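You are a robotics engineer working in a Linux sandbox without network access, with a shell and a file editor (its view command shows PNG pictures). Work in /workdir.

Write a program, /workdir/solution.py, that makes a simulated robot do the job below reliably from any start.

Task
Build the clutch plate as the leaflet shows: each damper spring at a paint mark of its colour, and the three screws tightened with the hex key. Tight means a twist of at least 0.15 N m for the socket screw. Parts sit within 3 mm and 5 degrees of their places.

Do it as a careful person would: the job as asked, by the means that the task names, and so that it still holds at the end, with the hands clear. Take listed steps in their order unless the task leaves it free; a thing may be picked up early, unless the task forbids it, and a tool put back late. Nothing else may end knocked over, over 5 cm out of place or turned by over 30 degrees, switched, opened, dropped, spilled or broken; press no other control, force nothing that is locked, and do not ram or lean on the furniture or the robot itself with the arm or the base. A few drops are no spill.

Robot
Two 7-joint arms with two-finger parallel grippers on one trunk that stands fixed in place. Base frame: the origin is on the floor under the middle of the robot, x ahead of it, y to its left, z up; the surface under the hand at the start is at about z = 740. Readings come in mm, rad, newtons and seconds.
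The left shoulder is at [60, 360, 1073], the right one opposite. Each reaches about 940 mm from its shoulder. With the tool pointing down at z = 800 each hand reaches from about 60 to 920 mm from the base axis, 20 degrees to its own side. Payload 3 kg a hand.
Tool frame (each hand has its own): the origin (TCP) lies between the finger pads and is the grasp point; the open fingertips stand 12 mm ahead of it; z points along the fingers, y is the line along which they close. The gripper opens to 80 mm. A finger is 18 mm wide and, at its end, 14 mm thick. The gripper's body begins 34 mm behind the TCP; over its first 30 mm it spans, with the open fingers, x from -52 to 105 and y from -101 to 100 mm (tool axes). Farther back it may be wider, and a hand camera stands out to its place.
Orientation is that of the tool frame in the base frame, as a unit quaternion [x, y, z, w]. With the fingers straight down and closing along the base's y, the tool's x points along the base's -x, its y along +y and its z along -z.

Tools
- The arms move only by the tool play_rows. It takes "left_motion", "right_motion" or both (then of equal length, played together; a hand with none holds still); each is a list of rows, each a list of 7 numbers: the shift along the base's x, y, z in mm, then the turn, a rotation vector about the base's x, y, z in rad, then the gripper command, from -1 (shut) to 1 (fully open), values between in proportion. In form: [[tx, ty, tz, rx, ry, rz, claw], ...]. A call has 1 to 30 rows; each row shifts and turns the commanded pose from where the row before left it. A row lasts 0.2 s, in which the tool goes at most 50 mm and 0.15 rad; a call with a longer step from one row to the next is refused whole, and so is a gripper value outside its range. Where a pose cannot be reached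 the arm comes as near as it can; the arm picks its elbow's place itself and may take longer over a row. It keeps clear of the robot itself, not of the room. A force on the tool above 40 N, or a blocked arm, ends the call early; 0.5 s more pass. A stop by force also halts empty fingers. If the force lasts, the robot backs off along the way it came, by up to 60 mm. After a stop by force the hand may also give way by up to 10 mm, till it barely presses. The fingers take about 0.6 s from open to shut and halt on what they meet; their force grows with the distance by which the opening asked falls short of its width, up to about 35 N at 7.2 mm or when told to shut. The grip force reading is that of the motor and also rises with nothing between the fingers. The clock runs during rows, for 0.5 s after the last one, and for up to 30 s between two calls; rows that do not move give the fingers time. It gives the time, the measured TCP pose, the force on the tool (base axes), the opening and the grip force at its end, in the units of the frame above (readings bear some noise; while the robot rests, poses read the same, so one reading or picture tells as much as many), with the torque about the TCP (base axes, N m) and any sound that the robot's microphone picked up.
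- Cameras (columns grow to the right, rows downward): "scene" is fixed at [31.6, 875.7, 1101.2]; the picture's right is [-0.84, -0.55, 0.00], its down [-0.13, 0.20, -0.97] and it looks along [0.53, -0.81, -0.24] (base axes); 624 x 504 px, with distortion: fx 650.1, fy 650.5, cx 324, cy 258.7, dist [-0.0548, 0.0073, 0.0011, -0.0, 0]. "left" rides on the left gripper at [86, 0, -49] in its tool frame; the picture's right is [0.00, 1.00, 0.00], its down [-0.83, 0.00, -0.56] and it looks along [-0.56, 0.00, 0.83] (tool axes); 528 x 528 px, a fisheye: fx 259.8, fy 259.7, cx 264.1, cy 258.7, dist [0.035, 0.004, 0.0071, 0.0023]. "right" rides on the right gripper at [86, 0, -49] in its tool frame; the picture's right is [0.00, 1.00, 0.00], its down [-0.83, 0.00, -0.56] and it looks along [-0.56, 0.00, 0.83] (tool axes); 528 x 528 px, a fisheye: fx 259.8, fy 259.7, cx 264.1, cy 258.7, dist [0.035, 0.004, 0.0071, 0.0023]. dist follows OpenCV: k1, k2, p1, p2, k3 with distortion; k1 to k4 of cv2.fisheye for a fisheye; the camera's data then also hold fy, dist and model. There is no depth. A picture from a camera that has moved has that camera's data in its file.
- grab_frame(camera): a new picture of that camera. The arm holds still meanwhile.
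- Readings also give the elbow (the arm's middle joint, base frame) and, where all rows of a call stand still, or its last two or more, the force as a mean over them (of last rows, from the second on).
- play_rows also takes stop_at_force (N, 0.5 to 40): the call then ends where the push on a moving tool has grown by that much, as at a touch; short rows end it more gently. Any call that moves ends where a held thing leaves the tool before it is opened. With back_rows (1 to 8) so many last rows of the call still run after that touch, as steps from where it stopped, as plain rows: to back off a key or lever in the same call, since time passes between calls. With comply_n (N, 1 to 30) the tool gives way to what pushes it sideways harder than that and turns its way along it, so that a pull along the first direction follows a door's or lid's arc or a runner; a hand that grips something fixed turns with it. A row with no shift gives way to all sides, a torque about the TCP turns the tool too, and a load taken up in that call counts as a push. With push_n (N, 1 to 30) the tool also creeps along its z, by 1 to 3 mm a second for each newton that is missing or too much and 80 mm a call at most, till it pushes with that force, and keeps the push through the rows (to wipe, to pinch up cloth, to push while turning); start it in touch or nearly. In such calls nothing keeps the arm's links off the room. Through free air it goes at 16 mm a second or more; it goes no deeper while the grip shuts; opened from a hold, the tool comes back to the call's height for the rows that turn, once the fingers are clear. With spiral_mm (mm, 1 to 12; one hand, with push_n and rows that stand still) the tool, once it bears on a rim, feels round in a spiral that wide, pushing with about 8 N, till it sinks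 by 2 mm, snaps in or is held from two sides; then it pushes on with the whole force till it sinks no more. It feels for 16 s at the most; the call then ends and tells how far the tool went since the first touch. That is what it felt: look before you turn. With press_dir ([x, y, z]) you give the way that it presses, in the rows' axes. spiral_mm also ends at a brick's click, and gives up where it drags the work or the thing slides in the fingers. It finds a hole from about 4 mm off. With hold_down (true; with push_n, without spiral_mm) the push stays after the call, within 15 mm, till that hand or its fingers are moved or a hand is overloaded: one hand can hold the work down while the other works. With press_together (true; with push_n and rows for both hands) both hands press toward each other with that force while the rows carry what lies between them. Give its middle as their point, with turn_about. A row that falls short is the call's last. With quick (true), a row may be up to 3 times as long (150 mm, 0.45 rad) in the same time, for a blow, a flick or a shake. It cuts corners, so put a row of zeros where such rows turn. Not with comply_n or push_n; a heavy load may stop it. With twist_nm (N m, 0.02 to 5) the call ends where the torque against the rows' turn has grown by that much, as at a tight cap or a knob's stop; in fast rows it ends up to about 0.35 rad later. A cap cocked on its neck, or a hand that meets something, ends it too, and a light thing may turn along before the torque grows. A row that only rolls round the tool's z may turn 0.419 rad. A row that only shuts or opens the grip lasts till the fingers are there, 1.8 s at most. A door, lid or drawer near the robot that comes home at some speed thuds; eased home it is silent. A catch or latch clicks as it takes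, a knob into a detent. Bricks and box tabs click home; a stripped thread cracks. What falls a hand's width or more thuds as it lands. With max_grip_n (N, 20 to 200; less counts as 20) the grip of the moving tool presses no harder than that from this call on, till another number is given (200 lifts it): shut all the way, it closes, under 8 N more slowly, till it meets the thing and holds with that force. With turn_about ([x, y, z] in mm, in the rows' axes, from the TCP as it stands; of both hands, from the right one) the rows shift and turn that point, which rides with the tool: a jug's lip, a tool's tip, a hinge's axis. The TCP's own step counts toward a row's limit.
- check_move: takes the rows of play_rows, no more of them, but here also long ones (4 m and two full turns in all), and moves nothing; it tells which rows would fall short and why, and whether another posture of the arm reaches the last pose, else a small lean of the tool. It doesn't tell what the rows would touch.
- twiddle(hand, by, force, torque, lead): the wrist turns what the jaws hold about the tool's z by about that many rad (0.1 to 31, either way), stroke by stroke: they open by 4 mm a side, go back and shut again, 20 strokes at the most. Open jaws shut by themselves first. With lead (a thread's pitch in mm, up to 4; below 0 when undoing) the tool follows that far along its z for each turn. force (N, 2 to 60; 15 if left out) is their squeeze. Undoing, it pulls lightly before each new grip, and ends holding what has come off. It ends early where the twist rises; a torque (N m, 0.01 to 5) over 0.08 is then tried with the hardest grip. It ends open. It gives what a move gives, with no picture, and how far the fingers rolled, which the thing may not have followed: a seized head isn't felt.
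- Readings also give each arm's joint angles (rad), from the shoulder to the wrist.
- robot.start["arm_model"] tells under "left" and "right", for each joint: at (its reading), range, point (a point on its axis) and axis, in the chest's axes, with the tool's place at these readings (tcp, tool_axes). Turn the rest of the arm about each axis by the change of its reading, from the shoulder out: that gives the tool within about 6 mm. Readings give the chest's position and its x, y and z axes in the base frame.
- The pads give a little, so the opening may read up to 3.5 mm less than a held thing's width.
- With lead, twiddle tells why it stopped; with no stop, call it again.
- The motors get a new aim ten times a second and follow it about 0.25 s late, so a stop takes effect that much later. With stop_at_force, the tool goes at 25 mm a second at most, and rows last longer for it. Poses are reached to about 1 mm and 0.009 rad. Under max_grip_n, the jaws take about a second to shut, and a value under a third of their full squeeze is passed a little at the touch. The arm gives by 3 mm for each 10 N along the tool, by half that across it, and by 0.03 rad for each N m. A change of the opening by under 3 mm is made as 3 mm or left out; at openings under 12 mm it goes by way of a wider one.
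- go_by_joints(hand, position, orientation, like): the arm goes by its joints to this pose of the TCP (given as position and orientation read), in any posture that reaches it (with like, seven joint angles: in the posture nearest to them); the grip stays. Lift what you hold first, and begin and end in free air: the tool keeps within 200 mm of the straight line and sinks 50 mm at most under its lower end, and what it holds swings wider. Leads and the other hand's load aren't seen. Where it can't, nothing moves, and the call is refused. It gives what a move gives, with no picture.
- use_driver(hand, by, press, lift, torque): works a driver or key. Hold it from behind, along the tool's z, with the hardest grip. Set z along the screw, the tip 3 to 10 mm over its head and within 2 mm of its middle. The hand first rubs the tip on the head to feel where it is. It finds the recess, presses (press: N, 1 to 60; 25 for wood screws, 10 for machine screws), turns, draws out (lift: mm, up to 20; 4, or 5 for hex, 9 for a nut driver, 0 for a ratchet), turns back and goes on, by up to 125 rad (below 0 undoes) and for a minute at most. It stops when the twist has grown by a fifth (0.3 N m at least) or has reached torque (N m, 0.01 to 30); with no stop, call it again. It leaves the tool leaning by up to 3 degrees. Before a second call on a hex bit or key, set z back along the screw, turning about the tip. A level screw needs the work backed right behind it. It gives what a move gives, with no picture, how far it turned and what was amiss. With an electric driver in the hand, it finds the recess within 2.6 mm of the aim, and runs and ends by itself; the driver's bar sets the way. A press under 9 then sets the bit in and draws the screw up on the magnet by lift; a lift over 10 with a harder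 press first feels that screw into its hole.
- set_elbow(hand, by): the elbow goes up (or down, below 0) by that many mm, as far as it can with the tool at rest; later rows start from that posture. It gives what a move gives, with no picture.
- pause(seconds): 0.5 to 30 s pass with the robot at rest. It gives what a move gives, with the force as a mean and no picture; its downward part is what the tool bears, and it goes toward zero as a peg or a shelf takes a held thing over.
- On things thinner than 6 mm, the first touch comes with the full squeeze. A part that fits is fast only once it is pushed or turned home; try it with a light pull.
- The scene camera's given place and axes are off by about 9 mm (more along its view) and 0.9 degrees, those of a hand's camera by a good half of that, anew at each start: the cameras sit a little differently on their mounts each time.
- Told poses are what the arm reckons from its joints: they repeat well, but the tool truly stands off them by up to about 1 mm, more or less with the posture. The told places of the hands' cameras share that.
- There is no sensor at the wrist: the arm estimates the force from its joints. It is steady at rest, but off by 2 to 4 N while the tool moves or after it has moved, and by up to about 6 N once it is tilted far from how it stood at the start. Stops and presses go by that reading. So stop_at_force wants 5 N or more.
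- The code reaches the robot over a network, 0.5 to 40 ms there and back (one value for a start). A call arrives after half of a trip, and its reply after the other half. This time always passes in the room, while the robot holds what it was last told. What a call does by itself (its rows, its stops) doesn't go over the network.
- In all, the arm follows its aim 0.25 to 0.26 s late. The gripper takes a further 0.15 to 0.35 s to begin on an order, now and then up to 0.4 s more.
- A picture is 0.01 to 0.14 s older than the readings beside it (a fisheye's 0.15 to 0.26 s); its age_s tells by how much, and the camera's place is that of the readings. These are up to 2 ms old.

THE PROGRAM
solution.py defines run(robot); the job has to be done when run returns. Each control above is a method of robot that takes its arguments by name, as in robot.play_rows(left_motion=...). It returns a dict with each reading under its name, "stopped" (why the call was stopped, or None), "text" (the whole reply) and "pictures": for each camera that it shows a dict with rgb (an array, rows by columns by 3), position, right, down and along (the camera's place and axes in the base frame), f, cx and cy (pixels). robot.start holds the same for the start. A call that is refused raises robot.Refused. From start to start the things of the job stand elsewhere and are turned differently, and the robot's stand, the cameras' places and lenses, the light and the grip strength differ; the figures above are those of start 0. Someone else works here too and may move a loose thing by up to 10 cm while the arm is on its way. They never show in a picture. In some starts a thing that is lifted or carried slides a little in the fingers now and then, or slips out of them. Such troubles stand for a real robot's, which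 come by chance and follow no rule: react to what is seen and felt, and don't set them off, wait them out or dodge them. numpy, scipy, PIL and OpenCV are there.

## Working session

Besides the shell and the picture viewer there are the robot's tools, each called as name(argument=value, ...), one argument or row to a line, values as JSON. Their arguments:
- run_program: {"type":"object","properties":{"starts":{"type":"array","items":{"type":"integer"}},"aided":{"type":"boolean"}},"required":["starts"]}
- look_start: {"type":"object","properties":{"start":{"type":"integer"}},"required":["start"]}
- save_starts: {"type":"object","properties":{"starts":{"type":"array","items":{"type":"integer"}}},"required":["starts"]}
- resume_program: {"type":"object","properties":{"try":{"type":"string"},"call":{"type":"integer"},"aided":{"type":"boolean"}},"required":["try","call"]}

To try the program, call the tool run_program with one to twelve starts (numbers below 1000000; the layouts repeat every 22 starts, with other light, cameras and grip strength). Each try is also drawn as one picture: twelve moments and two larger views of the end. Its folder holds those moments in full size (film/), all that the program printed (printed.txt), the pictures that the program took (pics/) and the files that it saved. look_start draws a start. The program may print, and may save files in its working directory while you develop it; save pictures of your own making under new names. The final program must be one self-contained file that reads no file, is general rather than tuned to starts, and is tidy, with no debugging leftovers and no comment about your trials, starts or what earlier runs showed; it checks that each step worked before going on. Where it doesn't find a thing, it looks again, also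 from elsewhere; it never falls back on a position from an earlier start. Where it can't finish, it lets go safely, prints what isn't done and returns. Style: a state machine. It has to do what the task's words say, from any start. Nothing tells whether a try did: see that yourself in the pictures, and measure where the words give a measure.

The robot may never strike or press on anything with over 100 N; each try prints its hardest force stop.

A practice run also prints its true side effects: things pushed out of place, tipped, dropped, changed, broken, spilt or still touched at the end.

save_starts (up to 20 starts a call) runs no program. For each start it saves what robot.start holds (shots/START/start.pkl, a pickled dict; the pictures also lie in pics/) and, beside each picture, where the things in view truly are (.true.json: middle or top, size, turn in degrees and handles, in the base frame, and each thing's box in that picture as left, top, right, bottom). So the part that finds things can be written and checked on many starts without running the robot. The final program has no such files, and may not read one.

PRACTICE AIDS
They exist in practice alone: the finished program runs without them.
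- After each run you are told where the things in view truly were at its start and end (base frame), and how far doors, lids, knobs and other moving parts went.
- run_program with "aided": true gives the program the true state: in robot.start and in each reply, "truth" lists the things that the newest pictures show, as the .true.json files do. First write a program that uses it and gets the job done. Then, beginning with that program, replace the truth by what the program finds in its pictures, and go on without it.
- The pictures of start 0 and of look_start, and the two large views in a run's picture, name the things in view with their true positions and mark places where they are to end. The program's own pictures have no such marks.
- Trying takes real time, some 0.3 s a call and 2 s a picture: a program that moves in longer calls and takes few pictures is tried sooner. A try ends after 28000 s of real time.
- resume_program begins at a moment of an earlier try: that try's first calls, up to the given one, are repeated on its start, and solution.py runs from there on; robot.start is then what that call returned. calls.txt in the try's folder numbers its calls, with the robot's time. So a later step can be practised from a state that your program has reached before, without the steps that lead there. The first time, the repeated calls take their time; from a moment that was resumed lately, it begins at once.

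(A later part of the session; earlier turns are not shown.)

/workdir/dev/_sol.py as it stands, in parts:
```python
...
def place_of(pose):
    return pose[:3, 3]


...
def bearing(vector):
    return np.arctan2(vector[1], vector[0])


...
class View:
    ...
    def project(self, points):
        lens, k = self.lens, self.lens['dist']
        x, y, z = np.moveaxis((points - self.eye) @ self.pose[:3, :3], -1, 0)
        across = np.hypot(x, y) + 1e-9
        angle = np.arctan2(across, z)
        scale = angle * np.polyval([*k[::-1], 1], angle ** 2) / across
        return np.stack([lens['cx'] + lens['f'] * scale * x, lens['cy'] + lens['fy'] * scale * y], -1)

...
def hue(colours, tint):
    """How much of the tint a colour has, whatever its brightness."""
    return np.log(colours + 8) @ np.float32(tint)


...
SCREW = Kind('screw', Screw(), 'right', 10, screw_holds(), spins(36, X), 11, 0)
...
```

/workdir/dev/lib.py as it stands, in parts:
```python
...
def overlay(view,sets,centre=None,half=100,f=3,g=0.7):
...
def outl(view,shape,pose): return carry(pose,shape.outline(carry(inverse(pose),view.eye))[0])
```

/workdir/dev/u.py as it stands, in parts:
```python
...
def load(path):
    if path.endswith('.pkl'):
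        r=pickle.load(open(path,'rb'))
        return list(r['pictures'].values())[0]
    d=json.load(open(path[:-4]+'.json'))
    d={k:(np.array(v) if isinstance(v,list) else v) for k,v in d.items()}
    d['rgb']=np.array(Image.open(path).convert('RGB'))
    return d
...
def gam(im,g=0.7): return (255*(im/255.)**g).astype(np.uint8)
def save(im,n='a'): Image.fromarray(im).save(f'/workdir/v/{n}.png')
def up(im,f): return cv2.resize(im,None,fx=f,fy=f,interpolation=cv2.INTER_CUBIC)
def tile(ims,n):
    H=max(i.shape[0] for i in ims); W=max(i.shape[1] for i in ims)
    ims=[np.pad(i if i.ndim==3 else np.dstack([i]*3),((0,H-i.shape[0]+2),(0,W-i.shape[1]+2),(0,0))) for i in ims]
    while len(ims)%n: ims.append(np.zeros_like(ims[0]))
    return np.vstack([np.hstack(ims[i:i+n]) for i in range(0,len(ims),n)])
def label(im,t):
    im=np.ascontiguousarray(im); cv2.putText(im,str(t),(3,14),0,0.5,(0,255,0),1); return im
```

```bash
cd /workdir; cat src/h_job.py
```

```text
# ---------------------------------------------------------------- the job

LOOKOUTS = {'left': [(-50, 310), (60, 400), (-120, 420), (-20, 0), (-120, 150), (-70, -200)],
            'right': [(-70, -240), (60, -340), (-120, -380), (-20, 0), (-120, -100), (-70, 200)]}
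SEARCH = [0 * X, *0.8 * heading(round_the_clock(4) + np.pi / 2), *1.5 * heading(round_the_clock(8))]
FINGER_TURNS = 4.3 * 2 * np.pi
TWIST = 0.4


def measure(room, part, views):
    """The pose of a part from several views; the first of them gave its rough place."""
    shape, eye = part.kind.shape, views[0].eye
    pose, share = fit(views, shape, part.pose, shape.play)
    if share < shape.sure:
        turns = [frame(turn=rotation_of(part.pose)) @ lean for lean in (frame(), *shape.leans)]
        starts = [along_sight(frame(place_of(part.pose)) @ turn, eye, resting(part.kind, 0 * Z, turn, level)[2, 3])
                  for level in room.surfaces(part) for turn in turns]
        rough = sorted((fit(views, shape, start, shape.play, (6, 3)) for start in starts), key=lambda item: -item[1])
        fine = [fit(views, shape, start, shape.play) for start, _ in rough[:4]]
        pose, share = max([(pose, share), *fine], key=lambda item: item[1])
    return confirm(Part(part.kind, pose), views)


def confirm(part, views):
    """The part at its pose of rest, if the last view still shows it there."""
    shape = part.kind.shape
    pose = fit(views, shape, shape.steadied(part.pose), [1, 1, 1, 0, 0, 0], (3, 2))[0]
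    if fit(views[-1:], shape, pose, [0.3, 0.3, 0.3, 0, 0, 0], (3,))[1] < 0.25:
        raise Missed(f'the {part.kind.name} is not where it was seen')
    return Part(part.kind, pose)


class Job:
    """The state machine. Each state is a method that returns the next one."""

    def __init__(self, robot):
        self.robot, self.room = robot, None
        self.arms = {side: Arm(robot, side) for side in ('left', 'right')}
        self.arm, self.parked = None, set()
        self.todo, self.untightened = [], []
        self.step = None  # the step whose seat the part in hand goes to
        self.target, self.views = None, []  # the grasp that is planned, and the views that it rests on
        self.setbacks, self.failed_grasps, self.lost_at = 0, [], None

    def use(self, side):
        """Work with this arm, the other being out of the way."""
        for other in self.arms.keys() - self.parked - {side}:
            self.arms[other].park()
        self.arm, self.parked = self.arms[side], self.arms.keys() - {side}
        if self.arm.disc is not None:
            self.room.disc = self.arm.disc
        return self.arm

    # ---- getting ready

    def find_disc(self):
        left = self.arms['left']
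        views = [View(picture, told_pose(picture)) for picture in map(self.robot.start['pictures'].get, self.arms)]
        for place in ((520, 200, 1080), (680, 150, 1080), None):
            found = [item for view in views for item in spot(view, WINDOWS, (600, 0, DISC_LEVEL), 260, 3)]
            score, pose = max(found, key=lambda item: item[0], default=(0, None))
            if score > 0.55:
                break
            if place is None:
                raise Trouble('the clutch disc is not in sight')
            left.glide(hand_pose(place))
            views = [left.look()]
        self.room = Room(frame(place_of(pose), wrapped(rotation_of(pose)[2], np.pi / 3) * Z))
        for arm in self.arms.values():
            arm.room = self.room
        return self.calibrate

    def calibrate(self):
        """Learn where each camera truly sits, and read the paint marks."""
        for side in ('left', 'right'):
            if self.arms[side].disc is not None:
                continue
            arm, views, tools = self.use(side), [], []
            for yaw, slant, aside in ((-1.2, 0.2, 0), (0, 0.35, 0.4), (0, 0.35, -0.4), (1.2, 0.2, 0)):
                views.append(arm.look_at(place_of(self.room.disc), 180 + 15 * self.setbacks, yaw, 2, slant, aside))
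                tools.append(arm.pose)
            arm.mount, disc = calibrate(views, tools, arm.mount, self.room.disc)
            bare_steel = np.vstack([radius * heading(round_the_clock(60)) for radius in (32, 72)])
            arm.gain = 100 / np.median([view.colours_at(carry(disc, bare_steel)) for view in views], (0, 1))
            marks = np.median([view.colours_at(carry(disc, MARK_RADIUS * heading(SIXTHS))) for view in views], 0)
            colours = [RED_SPRING if hue(c, RED) > hue(c, YELLOW) else YELLOW_SPRING for c in marks * arm.gain]
            if colours.count(RED_SPRING) != 3:
                raise Trouble('the paint marks cannot be read')
            arm.disc = self.room.disc = disc
            self.room.built = [Part(KEY, disc @ KEY_IN_STAND)]
            self.todo = leaflet(colours)
        return self.next_step

    def next_step(self):
        self.setbacks, self.failed_grasps = 0, []
        if self.todo and self.todo[0].kind is KEY:
            self.room.loose += [part for part in self.room.built if part.kind is KEY]
            self.room.built = [part for part in self.room.built if part.kind is not KEY]
        return self.find if self.todo else self.finish

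    # ---- planning

    def grasp(self, part):
        """The easiest grasp of a part that also lets the hand do the next thing with it."""
        arm, kind, best = self.arm, part.kind, NO_CHOICE
        maps = self.room.maps([other for other in self.room.loose if apart(other.pose, part.pose) > 9])
        for hold in kind.holds:
            poses = [part.pose @ turn @ hold.pose for turn in kind.alike]
            options = [Choice(hold.cost + self.reluctance(pose), pose, hold, part) for pose in poses if slant_of(pose) < 0.9]
            choice = arm.choose(options, hand_points(hold.opening), maps)
            if choice.cost < best.cost:
                load = Part(kind, inverse(hold.pose), hold.width)
                on_stand = part.pose[2, 0] > 0.99 and part.pose[2, 3] > DISC_LEVEL
                cost = choice.cost + self.release(load, best.cost - choice.cost, not on_stand).cost
                best = min(best, choice._replace(cost=cost + (self.effort(load) if kind is KEY else 0)), key=cost_of)
        return best

    def reluctance(self, pose):
        """A cost for turning the hand far, and for a grasp that has failed before."""
        def turn_to(other):
            return length(rotation_of(pose @ inverse(other)))
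        return 0.1 * turn_to(self.arm.goal) + sum(4 for other in self.failed_grasps
                                                  if apart(pose, other) < 4 and turn_to(other) < 0.2)

    def release(self, load, limit=np.inf, may_rest=True):
        """The easiest pose from which a load can be let go: on its seat, or a screw also where it can be taken better."""
        kind = load.kind
        steps = [step for step in self.todo if step.kind is SCREW] if kind is SCREW else self.todo[:1]
        options = [Choice(extra / 4, shifted(self.arm.disc @ step.pose, (kind.drop + extra) * Z) @ turn @ inverse(load.pose),
                          part=step) for step in steps for turn in kind.alike for extra in (0, 2, 6)]
        options = [choice for choice in options if slant_of(choice.pose) < 0.45]
        best = self.arm.choose(options, hand_points(round(load.width + 4)), [(self.room.heights(1), 0)])
        if kind is SCREW and may_rest:
            for rests in (stands(), beds(SCREW)):
                if min(cost for cost, _ in rests) < min(best.cost, limit):
                    best = min(best, self.put_down(load, rests), key=cost_of)
        return best

    def put_down(self, load, rests):
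        """The easiest pose in which a load can be put down in one of these ways."""
        options = [Choice(cost, shifted(self.arm.disc @ rest, 3 * Z) @ turn @ inverse(load.pose))
                   for cost, rest in rests for turn in load.kind.alike]
        return self.arm.choose(options, hand_with(load, load.width + 12), self.room.maps(self.room.loose, (20, 6)))

    def over_screw(self, screw, load):
        """The hand's pose with the key's tip on a screw's head."""
        return frame(place_of(screw) + (10 + KEY_LENGTH) * Z) @ inverse(load.pose)

    def effort(self, load):
        """A cost for the strokes that the key, so held, needs at the screws."""
        heights = self.room.heights(4)
        angles = [self.arm.stroke(self.over_screw(screw, load), heights)[1] for screw in self.untightened]
        return sum(4 / angle if angle > 1.3 else 50 for angle in angles)

    def take_aim(self, part):
        self.target = self.grasp(part)
        if self.target is NO_CHOICE:
            raise Missed(f'the {part.kind.name} cannot be grasped there')
        return self.target

    # ---- finding and taking a part

    def note_parts(self, view, centre, half):
        """Bring the room's loose parts up to date within a square."""
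        room, wanted = self.room, [step.kind for step in self.todo]
        kinds = {kind.name: kind for kind in wanted if kind is wanted[0] or kind.side == self.arm.side and kind is not KEY}
        room.loose = [part for part in room.loose
                      if part.kind.name not in kinds or np.abs(place_of(part.pose) - centre)[:2].max() > half]
        for kind in kinds.values():
            middle = np.r_[centre[:2], centre[2] + kind.rest]
            sighted = dark_spots(view, middle, half) if kind is SCREW else spot(view, kind.shape, middle, half)
            parts = [room.settled(Part(kind, pose), view.eye) for _, pose in sighted]
            room.loose += [part for part in parts if self.is_new(part)][:wanted.count(kind) + 2 * (kind is SCREW)]

    def is_new(self, part):
        """Whether what was sighted lies on the table and is none of the things known."""
        x, y, _ = carry(inverse(self.room.disc), place_of(part.pose))
        known = [(other, 20 if part.kind is not SCREW else 12) for other in self.room.built if other.kind is part.kind]
        if part.kind is SCREW:
            known += [(other, length(other.kind.shape.hull).max() + 6) for other in self.room.loose if other.kind is not SCREW]
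        return TABLE_EDGE + 4 < x < 175 and all(apart(other.pose, part.pose) > radius for other, radius in known)

    def survey(self, centre):
        y = carry(inverse(self.room.disc), centre)[1]
        arm = self.use(self.arm.side if abs(y) < 160 else 'left' if y > 0 else 'right')
        self.note_parts(arm.look_at(centre, 300), centre, 210)

    def find(self):
        """Look for the next part, farther and farther afield, till one is found that a hand can take."""
        kind, tried = self.todo[0].kind, []
        lookouts = [self.lost_at, *[self.room.at(place, BOARD_LEVEL) for place in LOOKOUTS[kind.side]]]
        self.lost_at = None
        for centre in lookouts:
            if centre is not None:
                with suppress(Missed):
                    self.survey(centre)
            for side in sorted(self.arms, key=lambda side: side != kind.side):
                parts = [part for part in self.room.loose if part.kind is kind
                         and not any(side == other and apart(pose, part.pose) < 10 for other, pose in tried)]
                if parts:
                    self.use(side)
                for grasp, part in sorted(zip(map(self.grasp, parts), parts), key=lambda item: item[0].cost):
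                    tried.append((side, part.pose))
                    with suppress(Missed):
                        self.inspect(part, grasp)
                        return self.pick
        raise Trouble(f'no {kind.name} is within reach')

    def inspect(self, part, grasp):
        """Look at a part from close by and plan its grasp."""
        arm, room, (kind, pose, _) = self.arm, self.room, part
        yaw = 0 if grasp is NO_CHOICE or kind is SCREW else bearing(-grasp.pose[:3, 0])
        self.views = [arm.look_at(place_of(pose), 150, yaw)]
        self.note_parts(self.views[0], place_of(pose) - kind.rest * Z, 50)
        near = [part for part in room.loose if part.kind is kind and apart(part.pose, pose) < 22]
        if not near:
            raise Missed(f'the {kind.name} is not where it was seen')
        part = min(near, key=lambda part: apart(part.pose, pose))
        if kind is SCREW or grasp is NO_CHOICE or self.setbacks:
            self.views.append(arm.look_at(place_of(part.pose), 110, bearing(-arm.goal[:3, 0]) + 0.5, slant=0.75))
            part = measure(room, part, self.views)
        else:
            part = Part(kind, fit(self.views, kind.shape, part.pose, [4, 4, 0, 0, 0, 10])[0])
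        self.take_aim(part)

    def pick(self):
        arm, grasp = self.arm, self.target
        kind = grasp.part.kind
        arm.grip(grasp.hold.opening)
        arm.travel(shifted(grasp.pose, 32 * Z))
        views = [*self.views, arm.look()]
        if len(views) > 2:
            part = confirm(Part(kind, fit(views, kind.shape, grasp.part.pose, kind.shape.play, (3, 2))[0]), views)
        else:
            part = measure(self.room, grasp.part, views)
        self.close_on(self.take_aim(part))
        arm.lift(45 if kind is KEY else 30)
        self.check_load(arm.look())
        return self.tighten if kind is KEY and self.untightened else self.place

    def close_on(self, grasp):
        arm, (kind, pose, _), hold = self.arm, grasp.part, grasp.hold
        arm.grip(hold.opening)
        if length(rotation_of(grasp.pose @ inverse(arm.goal))) > 0.5:
            arm.travel(shifted(grasp.pose, 32 * Z))
        arm.glide(shifted(grasp.pose, 22 * Z))
        self.failed_grasps.append(grasp.pose)
        if arm.feel(grasp.pose, 9, 5) > 2.5:
            raise Trouble(f'the fingers met something on their way to the {kind.name}')
        arm.grip(0)
        if abs(arm.width - hold.width) > 2.5:
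            arm.grip(hold.opening)
            raise Trouble(f'the jaws did not close rightly on the {kind.name}')
        self.failed_grasps.pop()
        held = inverse(arm.pose) @ grasp.pose @ inverse(hold.pose)
        held[1, 3] = 0
        if isinstance(kind.shape, Rod):
            held[:3, :3] = hold.pose[:3, :3].T
        arm.load = Part(kind, held, hold.width)
        self.room.loose = [part for part in self.room.loose if apart(part.pose, pose) > 9]

    def check_load(self, view):
        """See that the part is still in the jaws, and follow it if it has slid."""
        arm, kind = self.arm, self.arm.load.kind
        if abs(arm.width - arm.load.width) > 2.5:
            raise Trouble(f'the {kind.name} is no longer rightly in the jaws')
        pose, share = fit([view], kind.shape, arm.pose @ arm.load.pose, [2, 2, 2, 3, 3, 3])

    # ---- putting a part in

    def place(self):
        arm, kind = self.arm, self.arm.load.kind
        release = self.release(arm.load)
        if release.pose is None:
            raise Trouble(f'the {kind.name} cannot be put in as it is held')
        if release.part is None:
            self.set_down(release.pose)
            return self.find
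        self.step = release.part
        arm.travel(shifted(release.pose, kind.entry * Z))
        view = arm.look()
        self.check_load(view)
        disc, _ = fit([view], MARKS, arm.disc, [1, 1, 0, 0, 0, 0], (3, 2))
        height = kind.entry
        for offset in SEARCH:
            aim = shifted(release.pose @ frame(offset), place_of(disc) - place_of(arm.disc))
            arm.glide(shifted(aim, height * Z))
            left = arm.feel(shifted(aim, -0.5 * Z))
            if left < 2.5:
                break
            height = left + 3
            arm.lift(4)
        else:
            raise Trouble(f'the {kind.name} does not go in')
        self.let_go(6)
        return self.run_down if kind is SCREW else self.check

    def let_go(self, play):
        arm = self.arm
        arm.grip(arm.load.width + play)
        arm.load = None
        arm.lift(30)

    def set_down(self, pose):
        """Put the load down on a free place."""
        arm, load = self.arm, self.arm.load
        self.setbacks += 0.5
        arm.travel(shifted(pose, 12 * Z))
        self.check_load(arm.look())
        arm.feel(shifted(pose, -7 * Z), 6, 2)
        self.room.loose.insert(0, Part(load.kind, arm.pose @ load.pose))
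        self.let_go(12)

    def check(self):
        arm, (kind, seat, _) = self.arm, self.step
        seat = arm.disc @ seat
        if kind.pat:
            opening, top = kind.pat
            pose = frame(place_of(seat) + (top + 12) * Z, rotation_of(arm.goal))
            arm.grip(opening)
            arm.glide(shifted(pose, 12 * Z))
            arm.feel(shifted(pose, -6 * Z), 10)
            arm.lift(25)
        view = arm.look_at(place_of(seat), 130, bearing(-arm.goal[:3, 0]))
        disc, _ = fit([view], MARKS, arm.disc, [1, 1, 0, 0, 0, 1], (3, 2))
        pose, share = fit([view], STEEL_ON_STEEL.get(kind.name, kind.shape), disc @ self.step.pose, [1, 1, 2, 2, 2, 2])
        return self.tick_off(seat)

    def tick_off(self, pose):
        self.room.built.append(Part(self.step.kind, pose))
        self.todo = [step for step in self.todo if step is not self.step]
        return self.next_step

    # ---- the screws

    def run_down(self):
        """Start the screw with the fingers and run it most of the way down."""
        arm, seat = self.arm, self.arm.disc @ self.step.pose
        screw, _ = fit([arm.look()], SCREW.shape, seat, [0, 1, 1, 0, 0, 0], (3, 2))
        start, angle = arm.stroke(hand_pose(place_of(screw) + 15 * Z), self.room.heights(4))
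        if angle < 1:
            raise Trouble('the hand cannot turn the screw there')
        count = int(np.ceil(FINGER_TURNS / angle))
        angle = FINGER_TURNS / count
        arm.grip(22)
        arm.travel(shifted(start, 20 * Z))
        arm.feel(start, 9, 5)
        for index in range(count):
            if index:
                arm.grip(22)
                arm.turn(-angle, step=0.4)
            arm.grip(0)
            arm.turn(angle, LEAD, 0.4)
        fast = arm.feel(shifted(arm.goal, 6 * Z), 7, 1) > 1.5
        arm.grip(22)
        arm.lift(30)
        screw = shifted(screw, -LEAD * FINGER_TURNS / (2 * np.pi) * Z)
        fit([arm.look()], SCREW.shape, screw, [2, 0, 0, 0, 0, 0], (4, 2))
        self.untightened.append(screw)
        return self.tick_off(screw)

    def follow_key(self, view):
        """See how the key sits in the jaws."""
        arm = self.arm
        shaft, _ = fit([view], Key.shaft, arm.pose @ arm.load.pose @ UPRIGHT, [0, 0, 0, 0, 3, 3], (10, 6, 3, 2))
        arm.load = arm.load._replace(pose=inverse(arm.pose) @ shaft @ inverse(UPRIGHT))

    def tighten(self):
        arm, screw = self.arm, self.untightened[0]
        self.follow_key(arm.look())
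        start, angle = arm.stroke(self.over_screw(screw, arm.load), self.room.heights(4))
        arm.travel(shifted(start, 8 * Z))
        view = arm.look()
        self.follow_key(view)
        fit([view], SCREW.shape, screw, [0, 1, 1, 0, 0, 0], (3, 2))
        return None

    # ---- trouble and the end

    def recover(self):
        """Free the hand, put down what it may still hold, and take up the step again."""
        arm = self.arm
        if any(other.disc is None for other in self.arms.values()):
            return self.calibrate if self.room else self.give_up
        arm.wait(1)
        if arm.load and arm.width < 3:
            self.lost_at = np.r_[place_of(arm.pose)[:2], BOARD_LEVEL]
            arm.load = None
        arm.slide(shifted(arm.goal, 30 * Z), 10)
        if arm.load:
            arm.load = arm.load._replace(width=arm.width)
            pose = self.put_down(arm.load, beds(arm.load.kind)).pose
            if pose is None:
                return self.give_up
            self.set_down(pose)
        return self.find

    def give_up(self):
        print('Not done:', ', '.join(step.kind.name for step in self.todo))

    def finish(self):
        self.arm.park()


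def run(robot):
    job = Job(robot)
    state = job.find_disc
    while state:
        try:
            state = state()
        except (Trouble, robot.Refused):
            job.setbacks += 1
            state = job.recover if job.setbacks < 7 else job.give_up
```

```bash
cd /workdir; cat dev/z_debug.py dev/mk.sh dev/hook_screws.txt; echo ------; cat dev/sc.py; echo -----; cat dev/rp.py dev/lib.py dev/truth.py dev/sm.py; echo ----; ls runs; nproc; free -g
```

```text
# ======== dev only
import pickle, time, traceback, os
np.set_printoptions(precision=1, suppress=True, linewidth=250)
_D = dict(t=0.0, calls=0, looks=[], log=None, job=None, truth=None, n=0)
def _log(*a):
    if _D['log'] is None: _D['log'] = open('log.txt', 'a')
    print(f"{_D['calls']:4d} {_D['t']:6.1f}", *a, file=_D['log'], flush=True)
def _name(shape):
    for k, v in globals().items():
        if v is shape and k.isupper(): return k
        if isinstance(v, Kind) and v.shape is shape: return v.name
    return 'shape'
class _Robot:
    def __init__(s, r): s.r = r; s.start = r.start; s.Refused = r.Refused
    def __getattr__(s, n):
        f = getattr(s.r, n)
        def g(**k):
            _D['calls'] += 1
            try: r = f(**k)
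            except s.Refused as e: _log('REFUSED', n, e); raise
            _D['t'] = r.get('clock', _D['t']); _D['reply'] = r if 'clock' in r else _D.get('reply')
            if 'truth' in r and n == 'grab_frame': _D['truth'] = r['truth']
            extra = [l for l in r['text'].split('\n') if not l.startswith(('left_', 'right_', 'chest', 'clock', 'stopped', 'left joints', 'right joints', 'stops so far')) and n != 'grab_frame']
            if r.get('stopped') or extra: _log('   !', n, str(r.get('stopped'))[:90], str(extra)[:300])
            return r
        return g
_fit = fit
def fit(views, shape, pose, play, *a, **k):
    p, q = _fit(views, shape, pose, play, *a, **k); d = inverse(pose) @ p
    if a and a[0] == (6, 3): return p, q
    _log('   fit', _name(shape), [getattr(v, 'n', -1) for v in views], f'q={q:.2f}', place_of(p), 'd', place_of(p) - place_of(pose), 'deg', np.degrees(rotation_of(d)))
    _D['looks'].append(('fit', _name(shape), [getattr(v, 'n', -1) for v in views], pose, p, q))
    return p, q
_spot = spot
def spot(view, shape, *a, **k):
    r = _spot(view, shape, *a, **k); _log('   spot', _name(shape), [(round(float(s), 2), place_of(p)[:2].round().tolist()) for s, p in r[:6]]); return r
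_dark = dark_spots
def dark_spots(view, *a):
    r = _dark(view, *a); _log('   dark', [(round(float(s), 2), place_of(p)[:2].round().tolist()) for s, p in r[:7]]); return r
_mi = Missed.__init__
def _missed(s, *a): _mi(s, *a); _log('  MISSED', *a)
Missed.__init__ = _missed
def _wrap(cls, name, after):
    f = getattr(cls, name)
    def g(self, *a, **k):
        r = f(self, *a, **k); after(self, r, *a, **k); return r
    setattr(cls, name, g)
def _looked(arm, v):
    v.n = _D['calls']; _D['looks'].append(('look', v.n, arm.side, arm.pose, arm.mount, arm.gain, arm.disc, arm.load and (arm.load.kind.name, arm.load.pose), _D['truth']))
    tr = ''
    if arm.load and _D['truth']:
        T = [t for t in _D['truth'] if t['name'].split()[-1] == arm.load.kind.name.split()[-1]]
        if T:
            t = min(T, key=lambda t: length(t['centre'] - place_of(arm.pose))); tr = f"truth-load {t['centre'] - place_of(arm.pose @ arm.load.pose)} y{t['yaw']} t{t['tilt']}"
    _log('  look', arm.side, place_of(arm.pose), 'w', arm.width, tr)
_wrap(Arm, 'look', _looked)
_wrap(Arm, 'travel', lambda a, r, p, *x, **k: _log('  travel', a.side, place_of(p), 'yaw', round(np.degrees(bearing(-p[:3, 0]))), 'tilt', round(np.degrees(np.arccos(-p[2, 2] * 0.999999))), a.joints))
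_wrap(Arm, 'feel', lambda a, r, p, *x, **k: _log('  feel', place_of(p), 'off', place_of(a.pose) - place_of(p), 'F', _D['reply'][a.side + '_ft_force'], 'w', a.width))
_wrap(Arm, 'grip', lambda a, r, w: _log('  grip', a.side, round(w, 1), '->', a.width))
_wrap(Arm, 'turn', lambda a, r, ang, *x, **k: _log('  turn', round(ang, 2), 'off', place_of(a.pose) - place_of(a.goal), 'z', a.pose[2, 3], 'F', _D['reply'][a.side + '_ft_force'], 'M', _D['reply'][a.side + '_moment'], 'w', a.width, 'q7', a.joints[6]))
_wrap(Job, 'take_aim', lambda j, r, p: _log('  aim', p.kind.name, place_of(p.pose), 'axis', np.degrees([bearing(p.pose[:3, 0]), np.arcsin(p.pose[2, 0] * .99999)]), 'cost %.1f' % r.cost, 'hold', [h is r.hold for h in p.kind.holds].index(True), 'slant', round(np.degrees(slant_of(r.pose))), 'truth', [(t['centre'], t['tilt']) for t in (_D['truth'] or []) if t['name'].split()[-1] == p.kind.name.split()[-1] and length(t['centre'] - place_of(p.pose)) < 25]))
def _dump():
    j = _D['job']
    pickle.dump(_D['looks'], open('looks.pkl', 'wb'))
def _state(j):
    P = lambda L: [(p.kind.name, p.pose, p.width) for p in L]
    return dict(room=j.room and (j.room.disc, P(j.room.built), P(j.room.loose)), todo=P(j.todo), step=[s is j.step for s in j.todo], parked=set(j.parked), side=j.arm and j.arm.side,
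                arms={s: (a.mount, a.gain, a.disc, a.opening, a.goal, a.load and P([a.load])) for s, a in j.arms.items()},
                extra={k: v for k, v in vars(j).items() if k not in ('robot', 'room', 'todo', 'parked', 'arm', 'arms', 'target', 'views', 'step') and not callable(v)})
def _restore(j, d):
    K = {v.name: v for v in globals().values() if isinstance(v, Kind)}; P = lambda L: [Part(K[n], p, w) for n, p, w in L]
    j.room = Room(d['room'][0]); j.room.built, j.room.loose = P(d['room'][1]), P(d['room'][2]); j.todo = P(d['todo']); j.parked = d['parked']; j.arm = j.arms[d['side']]
    vars(j).update(d['extra']); j.step = next((s for s, f in zip(j.todo, d['step']) if f), None)
    for s, a in j.arms.items():
        a.mount, a.gain, a.disc, a.opening, a.goal, l = d['arms'][s]; a.load = l and P(l)[0]; a.room = j.room
def run(robot):
    t0 = time.time(); states = {}; trouble_count = []
    robot = _Robot(robot)
    if RESUME:
        d = pickle.load(open(f'/workdir/runs/{RESUME[0]}/states.pkl', 'rb')); now = robot.start; robot.start = d['start']
        job = Job(robot); _restore(job, d[RESUME[1]]); state = getattr(job, d[RESUME[1]]['state']); _D['calls'] = RESUME[1]
        for a in job.arms.values(): a.note(now if 'clock' in now else d[RESUME[1]]['reply'])
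    else:
        job = Job(robot); state = job.find_disc
    states['start'] = {k: v for k, v in robot.start.items()}
    _D['job'] = job
    try:
        while state:
            state = HOOK(job, state)
            if not state: break
            _log('STATE', state.__name__, job.todo[0].kind.name if job.todo else '', len(job.todo))
            states[_D['calls']] = dict(_state(job), state=state.__name__, reply={k: v for k, v in (_D.get('reply') or {}).items() if k != 'pictures'})
            try: state = state()
            except (Trouble, robot.Refused) as trouble:
                _log('TROUBLE', trouble); trouble_count.append(f"{_D['calls']}:{str(trouble)[:50]}"); job.setbacks += 1; state = job.recover if job.setbacks < 7 else job.give_up
            _dump(); pickle.dump(states, open('states.pkl', 'wb'))
    except Exception:
        _log(traceback.format_exc()); print('CRASH', traceback.format_exc()[-300:])
    _dump(); print(f"t={_D['t']:.0f} real={time.time() - t0:.0f}", trouble_count[:6])
RESUME = None
def HOOK(job, state): return state
#!/bin/bash
# mk.sh [extra python]
cd /workdir; cat src/[a-z]_*.py dev/z_debug.py > solution.py; echo "$1" >> solution.py; python3 -c "import solution"
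def HOOK(job, state):
    if state.__name__ == 'next_step' and job.todo and job.todo[0].kind is WASHER:
        job.todo = job.todo[-4:] + job.todo[:-4]
    return state
------
"""screw inspection cases from runs: (run, views, rough pose, result pose, truth)"""
from rp import *
import re
def cases(run):
    L=open(f'/workdir/runs/{run}/log.txt').read().split('\n'); P=pickle.load(open(f'/workdir/runs/{run}/looks.pkl','rb'))
    out={}
    for x in P:
        if x[0]=='fit' and x[1]=='screw' and len(x[2])>=2:
            c=out.setdefault(tuple(x[2][:2]),dict(run=run,rough=x[3],ns=x[2]))
            if len(x[2])==2: c['pose']=x[4]
            else: c['ns']=x[2]
    for c in out.values():
        c['views']=[view(run,n) for n in c['ns']]
        T=[t for v in c['views'] for t in v.truth if 'screw' in t['name'] and length((t['centre']-place_of(c['rough']))[:2])<16]
        c['truth']=T[0] if T else None
    return list(out.values())
def allcases(runs):
    return [c for r in runs for c in cases(r)]
if __name__=='__main__':
    C=allcases([f'014_start{k}' for k in (0,2,4,5,7,11,13,14)]); seen=set(); U=[]
    for c in C:
        t=c['truth']; key=(c['run'],t and tuple(t['centre']))
        if t and key not in seen: seen.add(key); U.append(c)
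    print(len(C),len(U),sum(c['truth'] is None for c in C))
    pickle.dump(C,open('cases.pkl','wb'))
    ims=[]
    for c in [c for c in U if c['truth']['tilt']>0][:12]:
        for v in c['views'][:3]:
            ims.append(label(overlay(v,[outl(v,SCREW.shape,c['pose'])[::2]],c['truth']['centre'],33,3),f"{c['run'][9:]} {v.n} t{c['truth']['tilt']}"))
        if len(c['views'])<3: ims.append(0*ims[-1])
    save(tile(ims,6))
-----
from lib import *
from u import load
def looks(run):
    L=pickle.load(open(f'/workdir/runs/{run}/looks.pkl','rb')); return {x[1]:x for x in L if x[0]=='look'}
def view(run,n,cache={}):
    if run not in cache: cache[run]=looks(run)
    _,n,side,tool,mount,gain,disc,ld,truth=cache[run][n]
    v=View(load(sorted((f for f in glob.glob(f'/workdir/runs/{run}/pics/*.png') if not f.split('/')[-1].startswith('000')),key=lambda f:int(f.split('/')[-1].split('_')[0]))[sorted(cache[run]).index(n)]),tool@mount,gain); v.tool,v.disc,v.load,v.truth,v.side=tool,disc,ld,truth,side
    return v
def small(im,w): return cv2.resize(im,(w,w*im.shape[0]//im.shape[1]),interpolation=cv2.INTER_AREA)
def film(run,i=-1): return np.array(__import__('PIL.Image').Image.open(sorted(glob.glob(f'/workdir/runs/{run}/film/*'))[i]).convert('RGB'))
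import sys,pickle,glob,json,time
src=''.join(open(f).read() for f in sorted(glob.glob('/workdir/src/[a-z]_*.py')))
if open('/workdir/dev/_sol.py').read()!=src: open('/workdir/dev/_sol.py','w').write(src)
from _sol import *
import _sol as S
from u import save,tile,label,gam,up
np.set_printoptions(precision=2,suppress=True,linewidth=200)
def rec(path):
    r=pickle.load(open(f'/workdir/runs/{path}.pkl','rb')); h=list(r['pictures'])[0]; s=r['state']
    return r['pictures'][h],(frame(s[h+'_position'],Rotation.from_quat(s[h+'_orientation']).as_rotvec()) if h!='scene' else None),r
def overlay(view,sets,centre=None,half=100,f=3,g=0.7):
    if centre is None: x0=y0=0; im=view.rgb
    else:
        u,v=np.round(view.project(np.array(centre,float))).astype(int); x0,y0=u-half,v-half
        im=np.pad(view.rgb,((300,300),(300,300),(0,0)))[y0+300:y0+300+2*half,x0+300:x0+300+2*half]
    im=gam(up(np.clip(im,0,255).astype(np.uint8),f),g)
    for pts,col in zip(sets,[(0,255,0),(255,0,255),(0,255,255),(255,255,255)]*9):
        for q in (view.project(pts)-[x0,y0]+0.5)*f-0.5:
            x,y=np.round(q).astype(int)
            if 0<=x<im.shape[1]-1 and 0<=y<im.shape[0]-1: im[y:y+2,x:x+2]=col
    return im
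def outl(view,shape,pose): return carry(pose,shape.outline(carry(inverse(pose),view.eye))[0])
from u import *
def things(k):
    T={}
    for f in glob.glob(f'/workdir/shots/{k}/pics/*.true.json'):
        t=json.load(open(f)); t=t if isinstance(t,list) else t.get('things',t)
        for x in t: T[(x['name'],tuple(x['centre']))]=x
    T=list(T.values())
    b=[x for x in T if 'board' in x['name']]; d=[x for x in T if 'disc' in x['name']]
    C=np.array(d[0]['centre'][:2]) if d else np.array([x for x in T if 'key' in x['name']][0]['centre'][:2])+[144,350]
    return C,T
if __name__=='__main__':
  for k in range(24):
    C,T=things(k)
    f=lambda n:' '.join(f"({x['centre'][0]-C[0]:.0f},{x['centre'][1]-C[1]:.0f},{x['centre'][2]:.0f} y{x['yaw']:.0f} t{x['tilt']})" for x in T if n in x['name'])
    print(k,C,'screws',f('screw'),'| hub',f('hub'),'| cover',f('cover'))
import sys,re
for run in sys.argv[2:]:
    L=open(f'/workdir/runs/{run}/log.txt').read().split('\n'); print('==',run); cur=None
    for l in L:
        m=re.search(r'STATE (\w+) (.*) \d+$',l)
        if m:
            st,kind=m.groups()
            if st=='place':
                if cur and sys.argv[1] in cur: print(re.sub(' +',' ',cur).replace('[ ','['))
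                cur=f'{l[:4]} {kind[:6]}'
        elif cur and st=='place' and 'feel' in l: cur+=' '+re.search(r'off (\[.*?\])',l).group(1)
        elif cur and st=='place' and 'look' in l: cur+=' w'+l.split(' w ')[1][:4]
        elif cur and st=='place' and 'fit MARKS' in l: cur+=' M'+re.search(r' d (\[.*?\])',l).group(1)[:10]
        elif cur and st=='check' and 'fit' in l and 'MARKS' not in l: cur+=' => '+re.search(r'q=\S+',l).group(0)+l.split(' d ')[1]
    if cur and sys.argv[1] in cur: print(re.sub(' +',' ',cur).replace('[ ','['))
----
003_start1
004_start0
005_start0
006_start0
007_start0
008_start0
009_start0
010_start0
011_start1
011_start10
011_start11
011_start13
011_start14
011_start19
011_start2
011_start5
011_start6
011_start7
011_start8
011_start9
012_start0
012_start1
012_start14
012_start16
012_start19
012_start2
012_start21
012_start7
013_start0
014_start0
014_start11
014_start13
014_start14
014_start2
014_start4
014_start5
014_start7
2
               total        used        free      shared  buff/cache   available
Mem:               3           0           3           0           0           3
Swap:              0           0           0
```

```bash
cd /workdir/dev; cat u.py; cat > t26.py <<'E'
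from rp import *
C=pickle.load(open('cases.pkl','rb')); seen=set(); U=[]
for i,c in enumerate(C):
    t=c['truth']; key=(c['run'],t and tuple(t['centre']))
    if t and key not in seen: seen.add(key); U.append((i,c))
for i,c in U: print(i,c['run'],c['ns'],c['truth']['centre'],c['truth']['tilt'],c['truth']['yaw'],place_of(c['pose'])-c['truth']['centre'],np.degrees([bearing(c['pose'][:3,0]),np.arcsin(c['pose'][2,0]*.99999)]), c['truth']['centre']-place_of(c['views'][0].disc))
ims=[]
for i,c in [x for x in U if x[1]['truth']['tilt']>0][:12]:
    for v,n in zip(c['views'][:3],c['ns']):
        ims.append(label(overlay(v,[outl(v,SCREW.shape,c['pose'])[::2]],c['truth']['centre'],33,3),f"{i} {c['run'][9:]} {n} t{c['truth']['tilt']}"))
    if len(c['views'])<3: ims.append(0*ims[-1])
save(tile(ims,6))
E
python3 t26.py
```

```text
import numpy as np, cv2, pickle, json, glob, os
from PIL import Image
def load(path):
    if path.endswith('.pkl'):
        r=pickle.load(open(path,'rb'))
        return list(r['pictures'].values())[0]
    d=json.load(open(path[:-4]+'.json'))
    d={k:(np.array(v) if isinstance(v,list) else v) for k,v in d.items()}
    d['rgb']=np.array(Image.open(path).convert('RGB'))
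    return d
def proj(p,X):
    X=np.asarray(X,float)-p['position']
    x,y,z=X@p['right'],X@p['down'],X@p['along']
    k=p['dist']
    if p['model']=='fisheye':
        r=np.hypot(x,y)+1e-9; t=np.arctan2(r,z); t2=t*t
        td=t*(1+t2*(k[0]+t2*(k[1]+t2*(k[2]+t2*k[3]))))
        return np.stack([p['cx']+p['f']*td*x/r,p['cy']+p['fy']*td*y/r],-1)
    x=x/z;y=y/z;r2=x*x+y*y;g=1+r2*(k[0]+r2*(k[1]+r2*k[4]))
    return np.stack([p['cx']+p['f']*(x*g+2*k[2]*x*y+k[3]*(r2+2*x*x)),p['cy']+p['fy']*(y*g+k[2]*(r2+2*y*y)+2*k[3]*x*y)],-1)
def ray(p,uv):
    uv=np.asarray(uv,float); x=(uv[...,0]-p['cx'])/p['f']; y=(uv[...,1]-p['cy'])/p['fy']
    td=np.hypot(x,y)+1e-9; t=td.copy(); k=p['dist']
    for _ in range(12):
        t2=t*t; t=td/(1+t2*(k[0]+t2*(k[1]+t2*(k[2]+t2*k[3]))))
    s=np.sin(t)/td
    return (x*s)[...,None]*p['right']+(y*s)[...,None]*p['down']+np.cos(t)[...,None]*p['along']
def hit(p,uv,z):
    d=ray(p,uv); return p['position']+d*((z-p['position'][2])/d[...,2])[...,None]
def plane(p,o,ex,ey,w,h,s):
    u=(np.arange(int(w*s))-(int(w*s)-1)/2)/s; v=(np.arange(int(h*s))-(int(h*s)-1)/2)/s
    X=np.array(o,float)+u[None,:,None]*np.array(ex,float)+v[:,None,None]*np.array(ey,float)
    m=proj(p,X).astype(np.float32)
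    return cv2.remap(p['rgb'],m[...,0],m[...,1],cv2.INTER_CUBIC)
def ortho(p,c,w,h,s,grid=0):
    """image right=+y, down=+x"""
    im=plane(p,c,[0,1,0],[1,0,0],w,h,s)
    if grid:
        H,W=im.shape[:2]
        for k in range(-40,41):
            x=int(round((W-1)/2+k*grid*s)); y=int(round((H-1)/2+k*grid*s))
            if 0<=x<W: im[::6,x]=(0,255,255) if k else (255,0,255)
            if 0<=y<H: im[y,::6]=(0,255,255) if k else (255,0,255)
    return im
def gam(im,g=0.7): return (255*(im/255.)**g).astype(np.uint8)
def save(im,n='a'): Image.fromarray(im).save(f'/workdir/v/{n}.png')
def up(im,f): return cv2.resize(im,None,fx=f,fy=f,interpolation=cv2.INTER_CUBIC)
def tile(ims,n):
    H=max(i.shape[0] for i in ims); W=max(i.shape[1] for i in ims)
    ims=[np.pad(i if i.ndim==3 else np.dstack([i]*3),((0,H-i.shape[0]+2),(0,W-i.shape[1]+2),(0,0))) for i in ims]
    while len(ims)%n: ims.append(np.zeros_like(ims[0]))
    return np.vstack([np.hstack(ims[i:i+n]) for i in range(0,len(ims),n)])
def label(im,t):
    im=np.ascontiguousarray(im); cv2.putText(im,str(t),(3,14),0,0.5,(0,255,0),1); return im
0 014_start0 [32, 36, 42] [405.0, -158.0, 763.0] 0 -90.0 [-0.86 -0.06  9.06] [ 23.49 -68.83] [-141.48 -228.09  -15.3 ]
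2 014_start0 [115, 118] [359.0, -36.0, 750.0] 180 148.0 [  1.9    1.27 -12.74] [-152.69   72.23] [-187.48 -106.09  -28.3 ]
4 014_start0 [127, 131, 137] [357.0, -198.0, 750.0] 180 -165.0 [0.28 0.07 0.74] [-55.62 -89.74] [-189.48 -268.09  -28.3 ]
13 014_start0 [245, 248, 253] [542.0, 124.0, 780.0] 74 53.0 [-4.8  -3.58 -0.96] [174.65  62.25] [-4.48 53.91  1.7 ]
17 014_start0 [295, 298, 303] [543.0, 124.0, 780.0] 89 96.0 [-9.53 -3.7   3.59] [49.98 89.74] [-3.48 53.91  1.7 ]
18 014_start2 [32, 35, 40] [605.0, -210.0, 763.0] 0 -90.0 [ 2.6   2.25 -1.58] [-152.49   67.06] [-141.36 -180.29  -15.3 ]
19 014_start2 [50, 54, 59] [605.0, -258.0, 763.0] 0 -90.0 [ 2.39  0.23 -1.77] [170.72  70.86] [-141.36 -228.29  -15.3 ]
27 014_start4 [32, 35, 40] [355.0, -110.0, 763.0] 0 -90.0 [1.53 0.53 0.47] [-151.84   67.62] [-141.21 -179.86  -15.3 ]
28 014_start4 [91, 94] [372.0, -149.0, 758.0] 89 21.0 [ 0.89  0.27 -2.53] [115.88   1.15] [-124.21 -218.86  -20.3 ]
53 014_start5 [32, 35, 39] [365.0, -47.0, 749.0] 43 -180.0 [-0.08  0.6   0.02] [-27.4   62.43] [-181.74 -117.54  -29.3 ]
54 014_start5 [59, 62, 68] [430.0, 94.0, 786.0] 74 130.0 [-0.2   0.72 -0.16] [-103.17   27.95] [-116.74   23.46    7.7 ]
55 014_start5 [119, 124] [361.0, -137.0, 746.0] 89 157.0 [ 6.01 -1.26 -3.9 ] [-93.47  26.74] [-185.74 -207.54  -32.3 ]
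58 014_start5 [143, 147, 153] [424.0, -210.0, 758.0] 89 -9.0 [-0.86  0.7   0.97] [-98.38   1.15] [-122.74 -280.54  -20.3 ]
64 014_start5 [206, 209, 213] [579.0, -222.0, 758.0] 74 43.0 [ 0.47  0.9  -1.4 ] [-176.07   25.35] [  32.26 -292.54  -20.3 ]
65 014_start5 [231, 234, 238] [433.0, 101.0, 790.0] 0 105.0 [ 1.33  1.38 -1.04] [-154.76   79.97] [-113.74   30.46   11.7 ]
83 014_start7 [32, 35, 40] [355.0, -158.0, 763.0] 0 -90.0 [ 1.91  2.49 -0.63] [-130.02   68.37] [-141.61 -228.    -15.3 ]
85 014_start7 [78, 81] [318.0, -88.0, 750.0] 126 166.0 [-0.87 -1.65 -6.44] [151.65  43.8 ] [-178.61 -158.    -28.3 ]
94 014_start11 [38, 42] [417.0, -187.0, 746.0] 74 -41.0 [0.17 0.46 1.4 ] [91.54  1.15] [-179.79 -207.34  -32.3 ]
95 014_start11 [45, 48, 54] [467.0, -221.0, 758.0] 89 111.0 [-0.66  1.07  0.01] [13.32  1.15] [-129.79 -241.34  -20.3 ]
111 014_start13 [52, 55, 61] [305.0, -356.0, 763.0] 0 -90.0 [ 0.47 -0.62 11.44] [ 64.93 -80.63] [-143.1  -275.86  -15.3 ]
152 014_start14 [32, 35, 40] [405.0, -210.0, 763.0] 0 -90.0 [ 2.71  0.93 -0.88] [-157.21   69.78] [-141.77 -180.18  -15.3 ]
153 014_start14 [91, 94, 98] [405.0, -258.0, 763.0] 0 -90.0 [-0.68 -0.57 11.95] [ 53.83 -79.96] [-141.77 -228.18  -15.3 ]
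```

View /workdir/v/a.png

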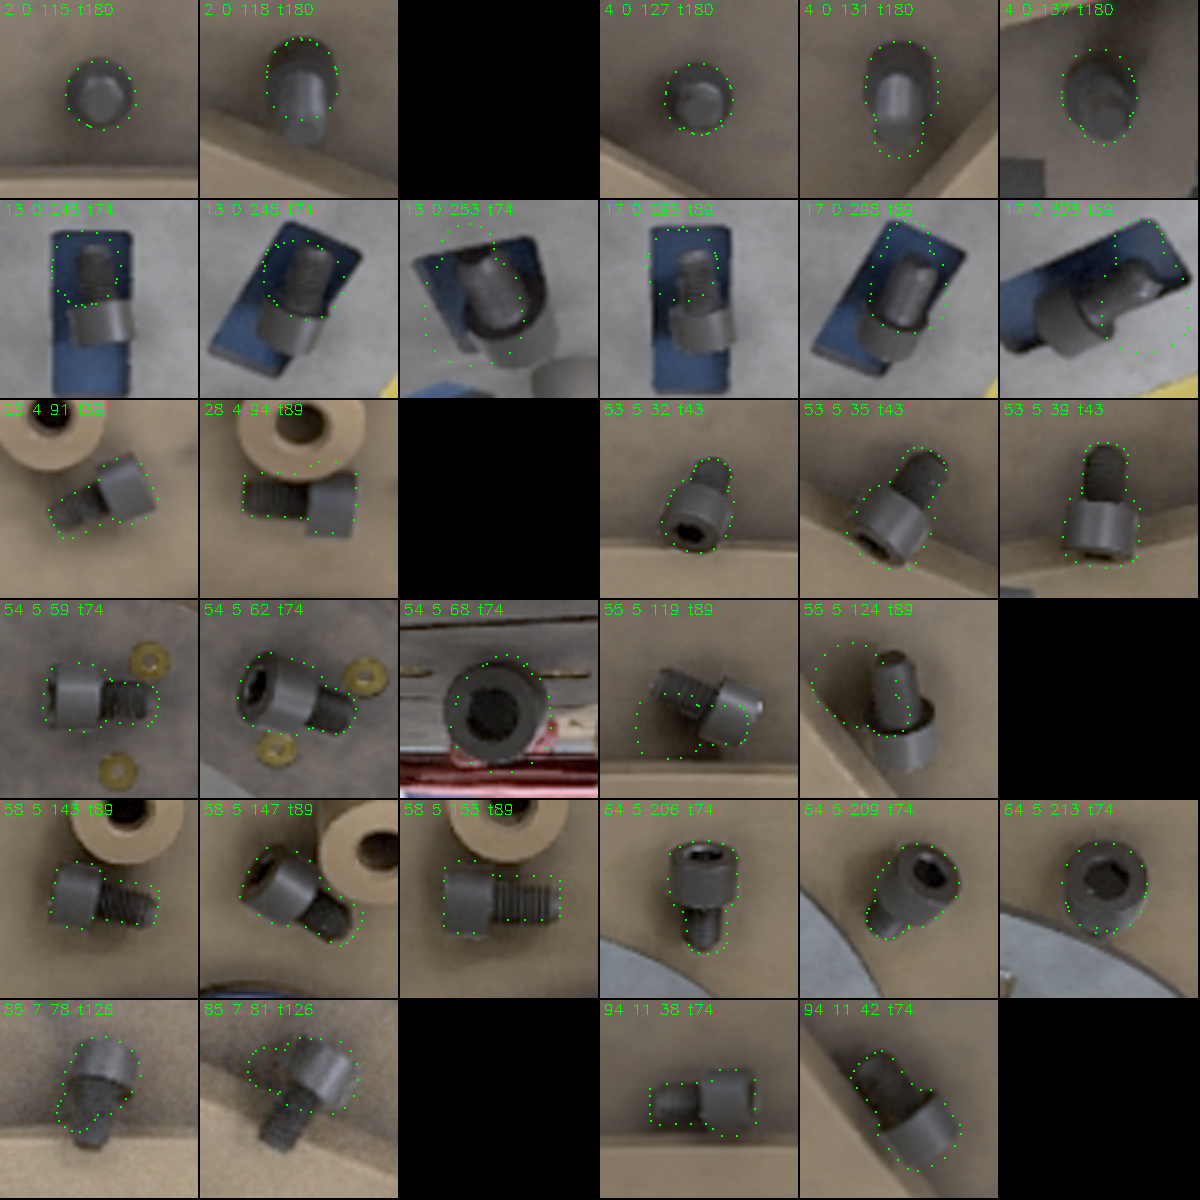

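```bash
cd /workdir/dev; cat > t27.py <<'E'
from rp import *
C=pickle.load(open('cases.pkl','rb'))
ims=[]
for i,k in [(2,1),(4,2),(18,1),(53,1),(54,1),(55,1),(65,1),(65,0),(85,0),(85,1),(94,0),(94,1),(111,1),(153,2),(95,1),(28,1)]:
    c=C[i]; v=c['views'][k]; u,w=v.project(np.array(c['truth']['centre'],float)).round().astype(int)
    p=np.pad(v.rgb,((40,40),(40,40),(0,0)))[w+8:w+72,u+8:u+72]
    a=hue(cv2.GaussianBlur(p,(0,0),0.7),(1,0,-1))
    ims+=[label(gam(up(np.clip(p,0,255).astype(np.uint8),3)[::1],0.7),f'{i}'),up(np.clip((a+0.1)*400,0,255).astype(np.uint8),3)]
save(tile(ims,6)[:1170])
E
python3 t27.py
python3 - <<'E'
import sys; sys.path.insert(0,'/workdir/dev')
from u import *
ims=[cv2.resize(np.array(Image.open(glob.glob(f'/workdir/shots/{k}/pics/*scene.png')[0]).convert('RGB')),(195,158),interpolation=cv2.INTER_AREA) for k in range(24)]
save(tile(ims,6),'b')
E
```

```text
(no output)
```

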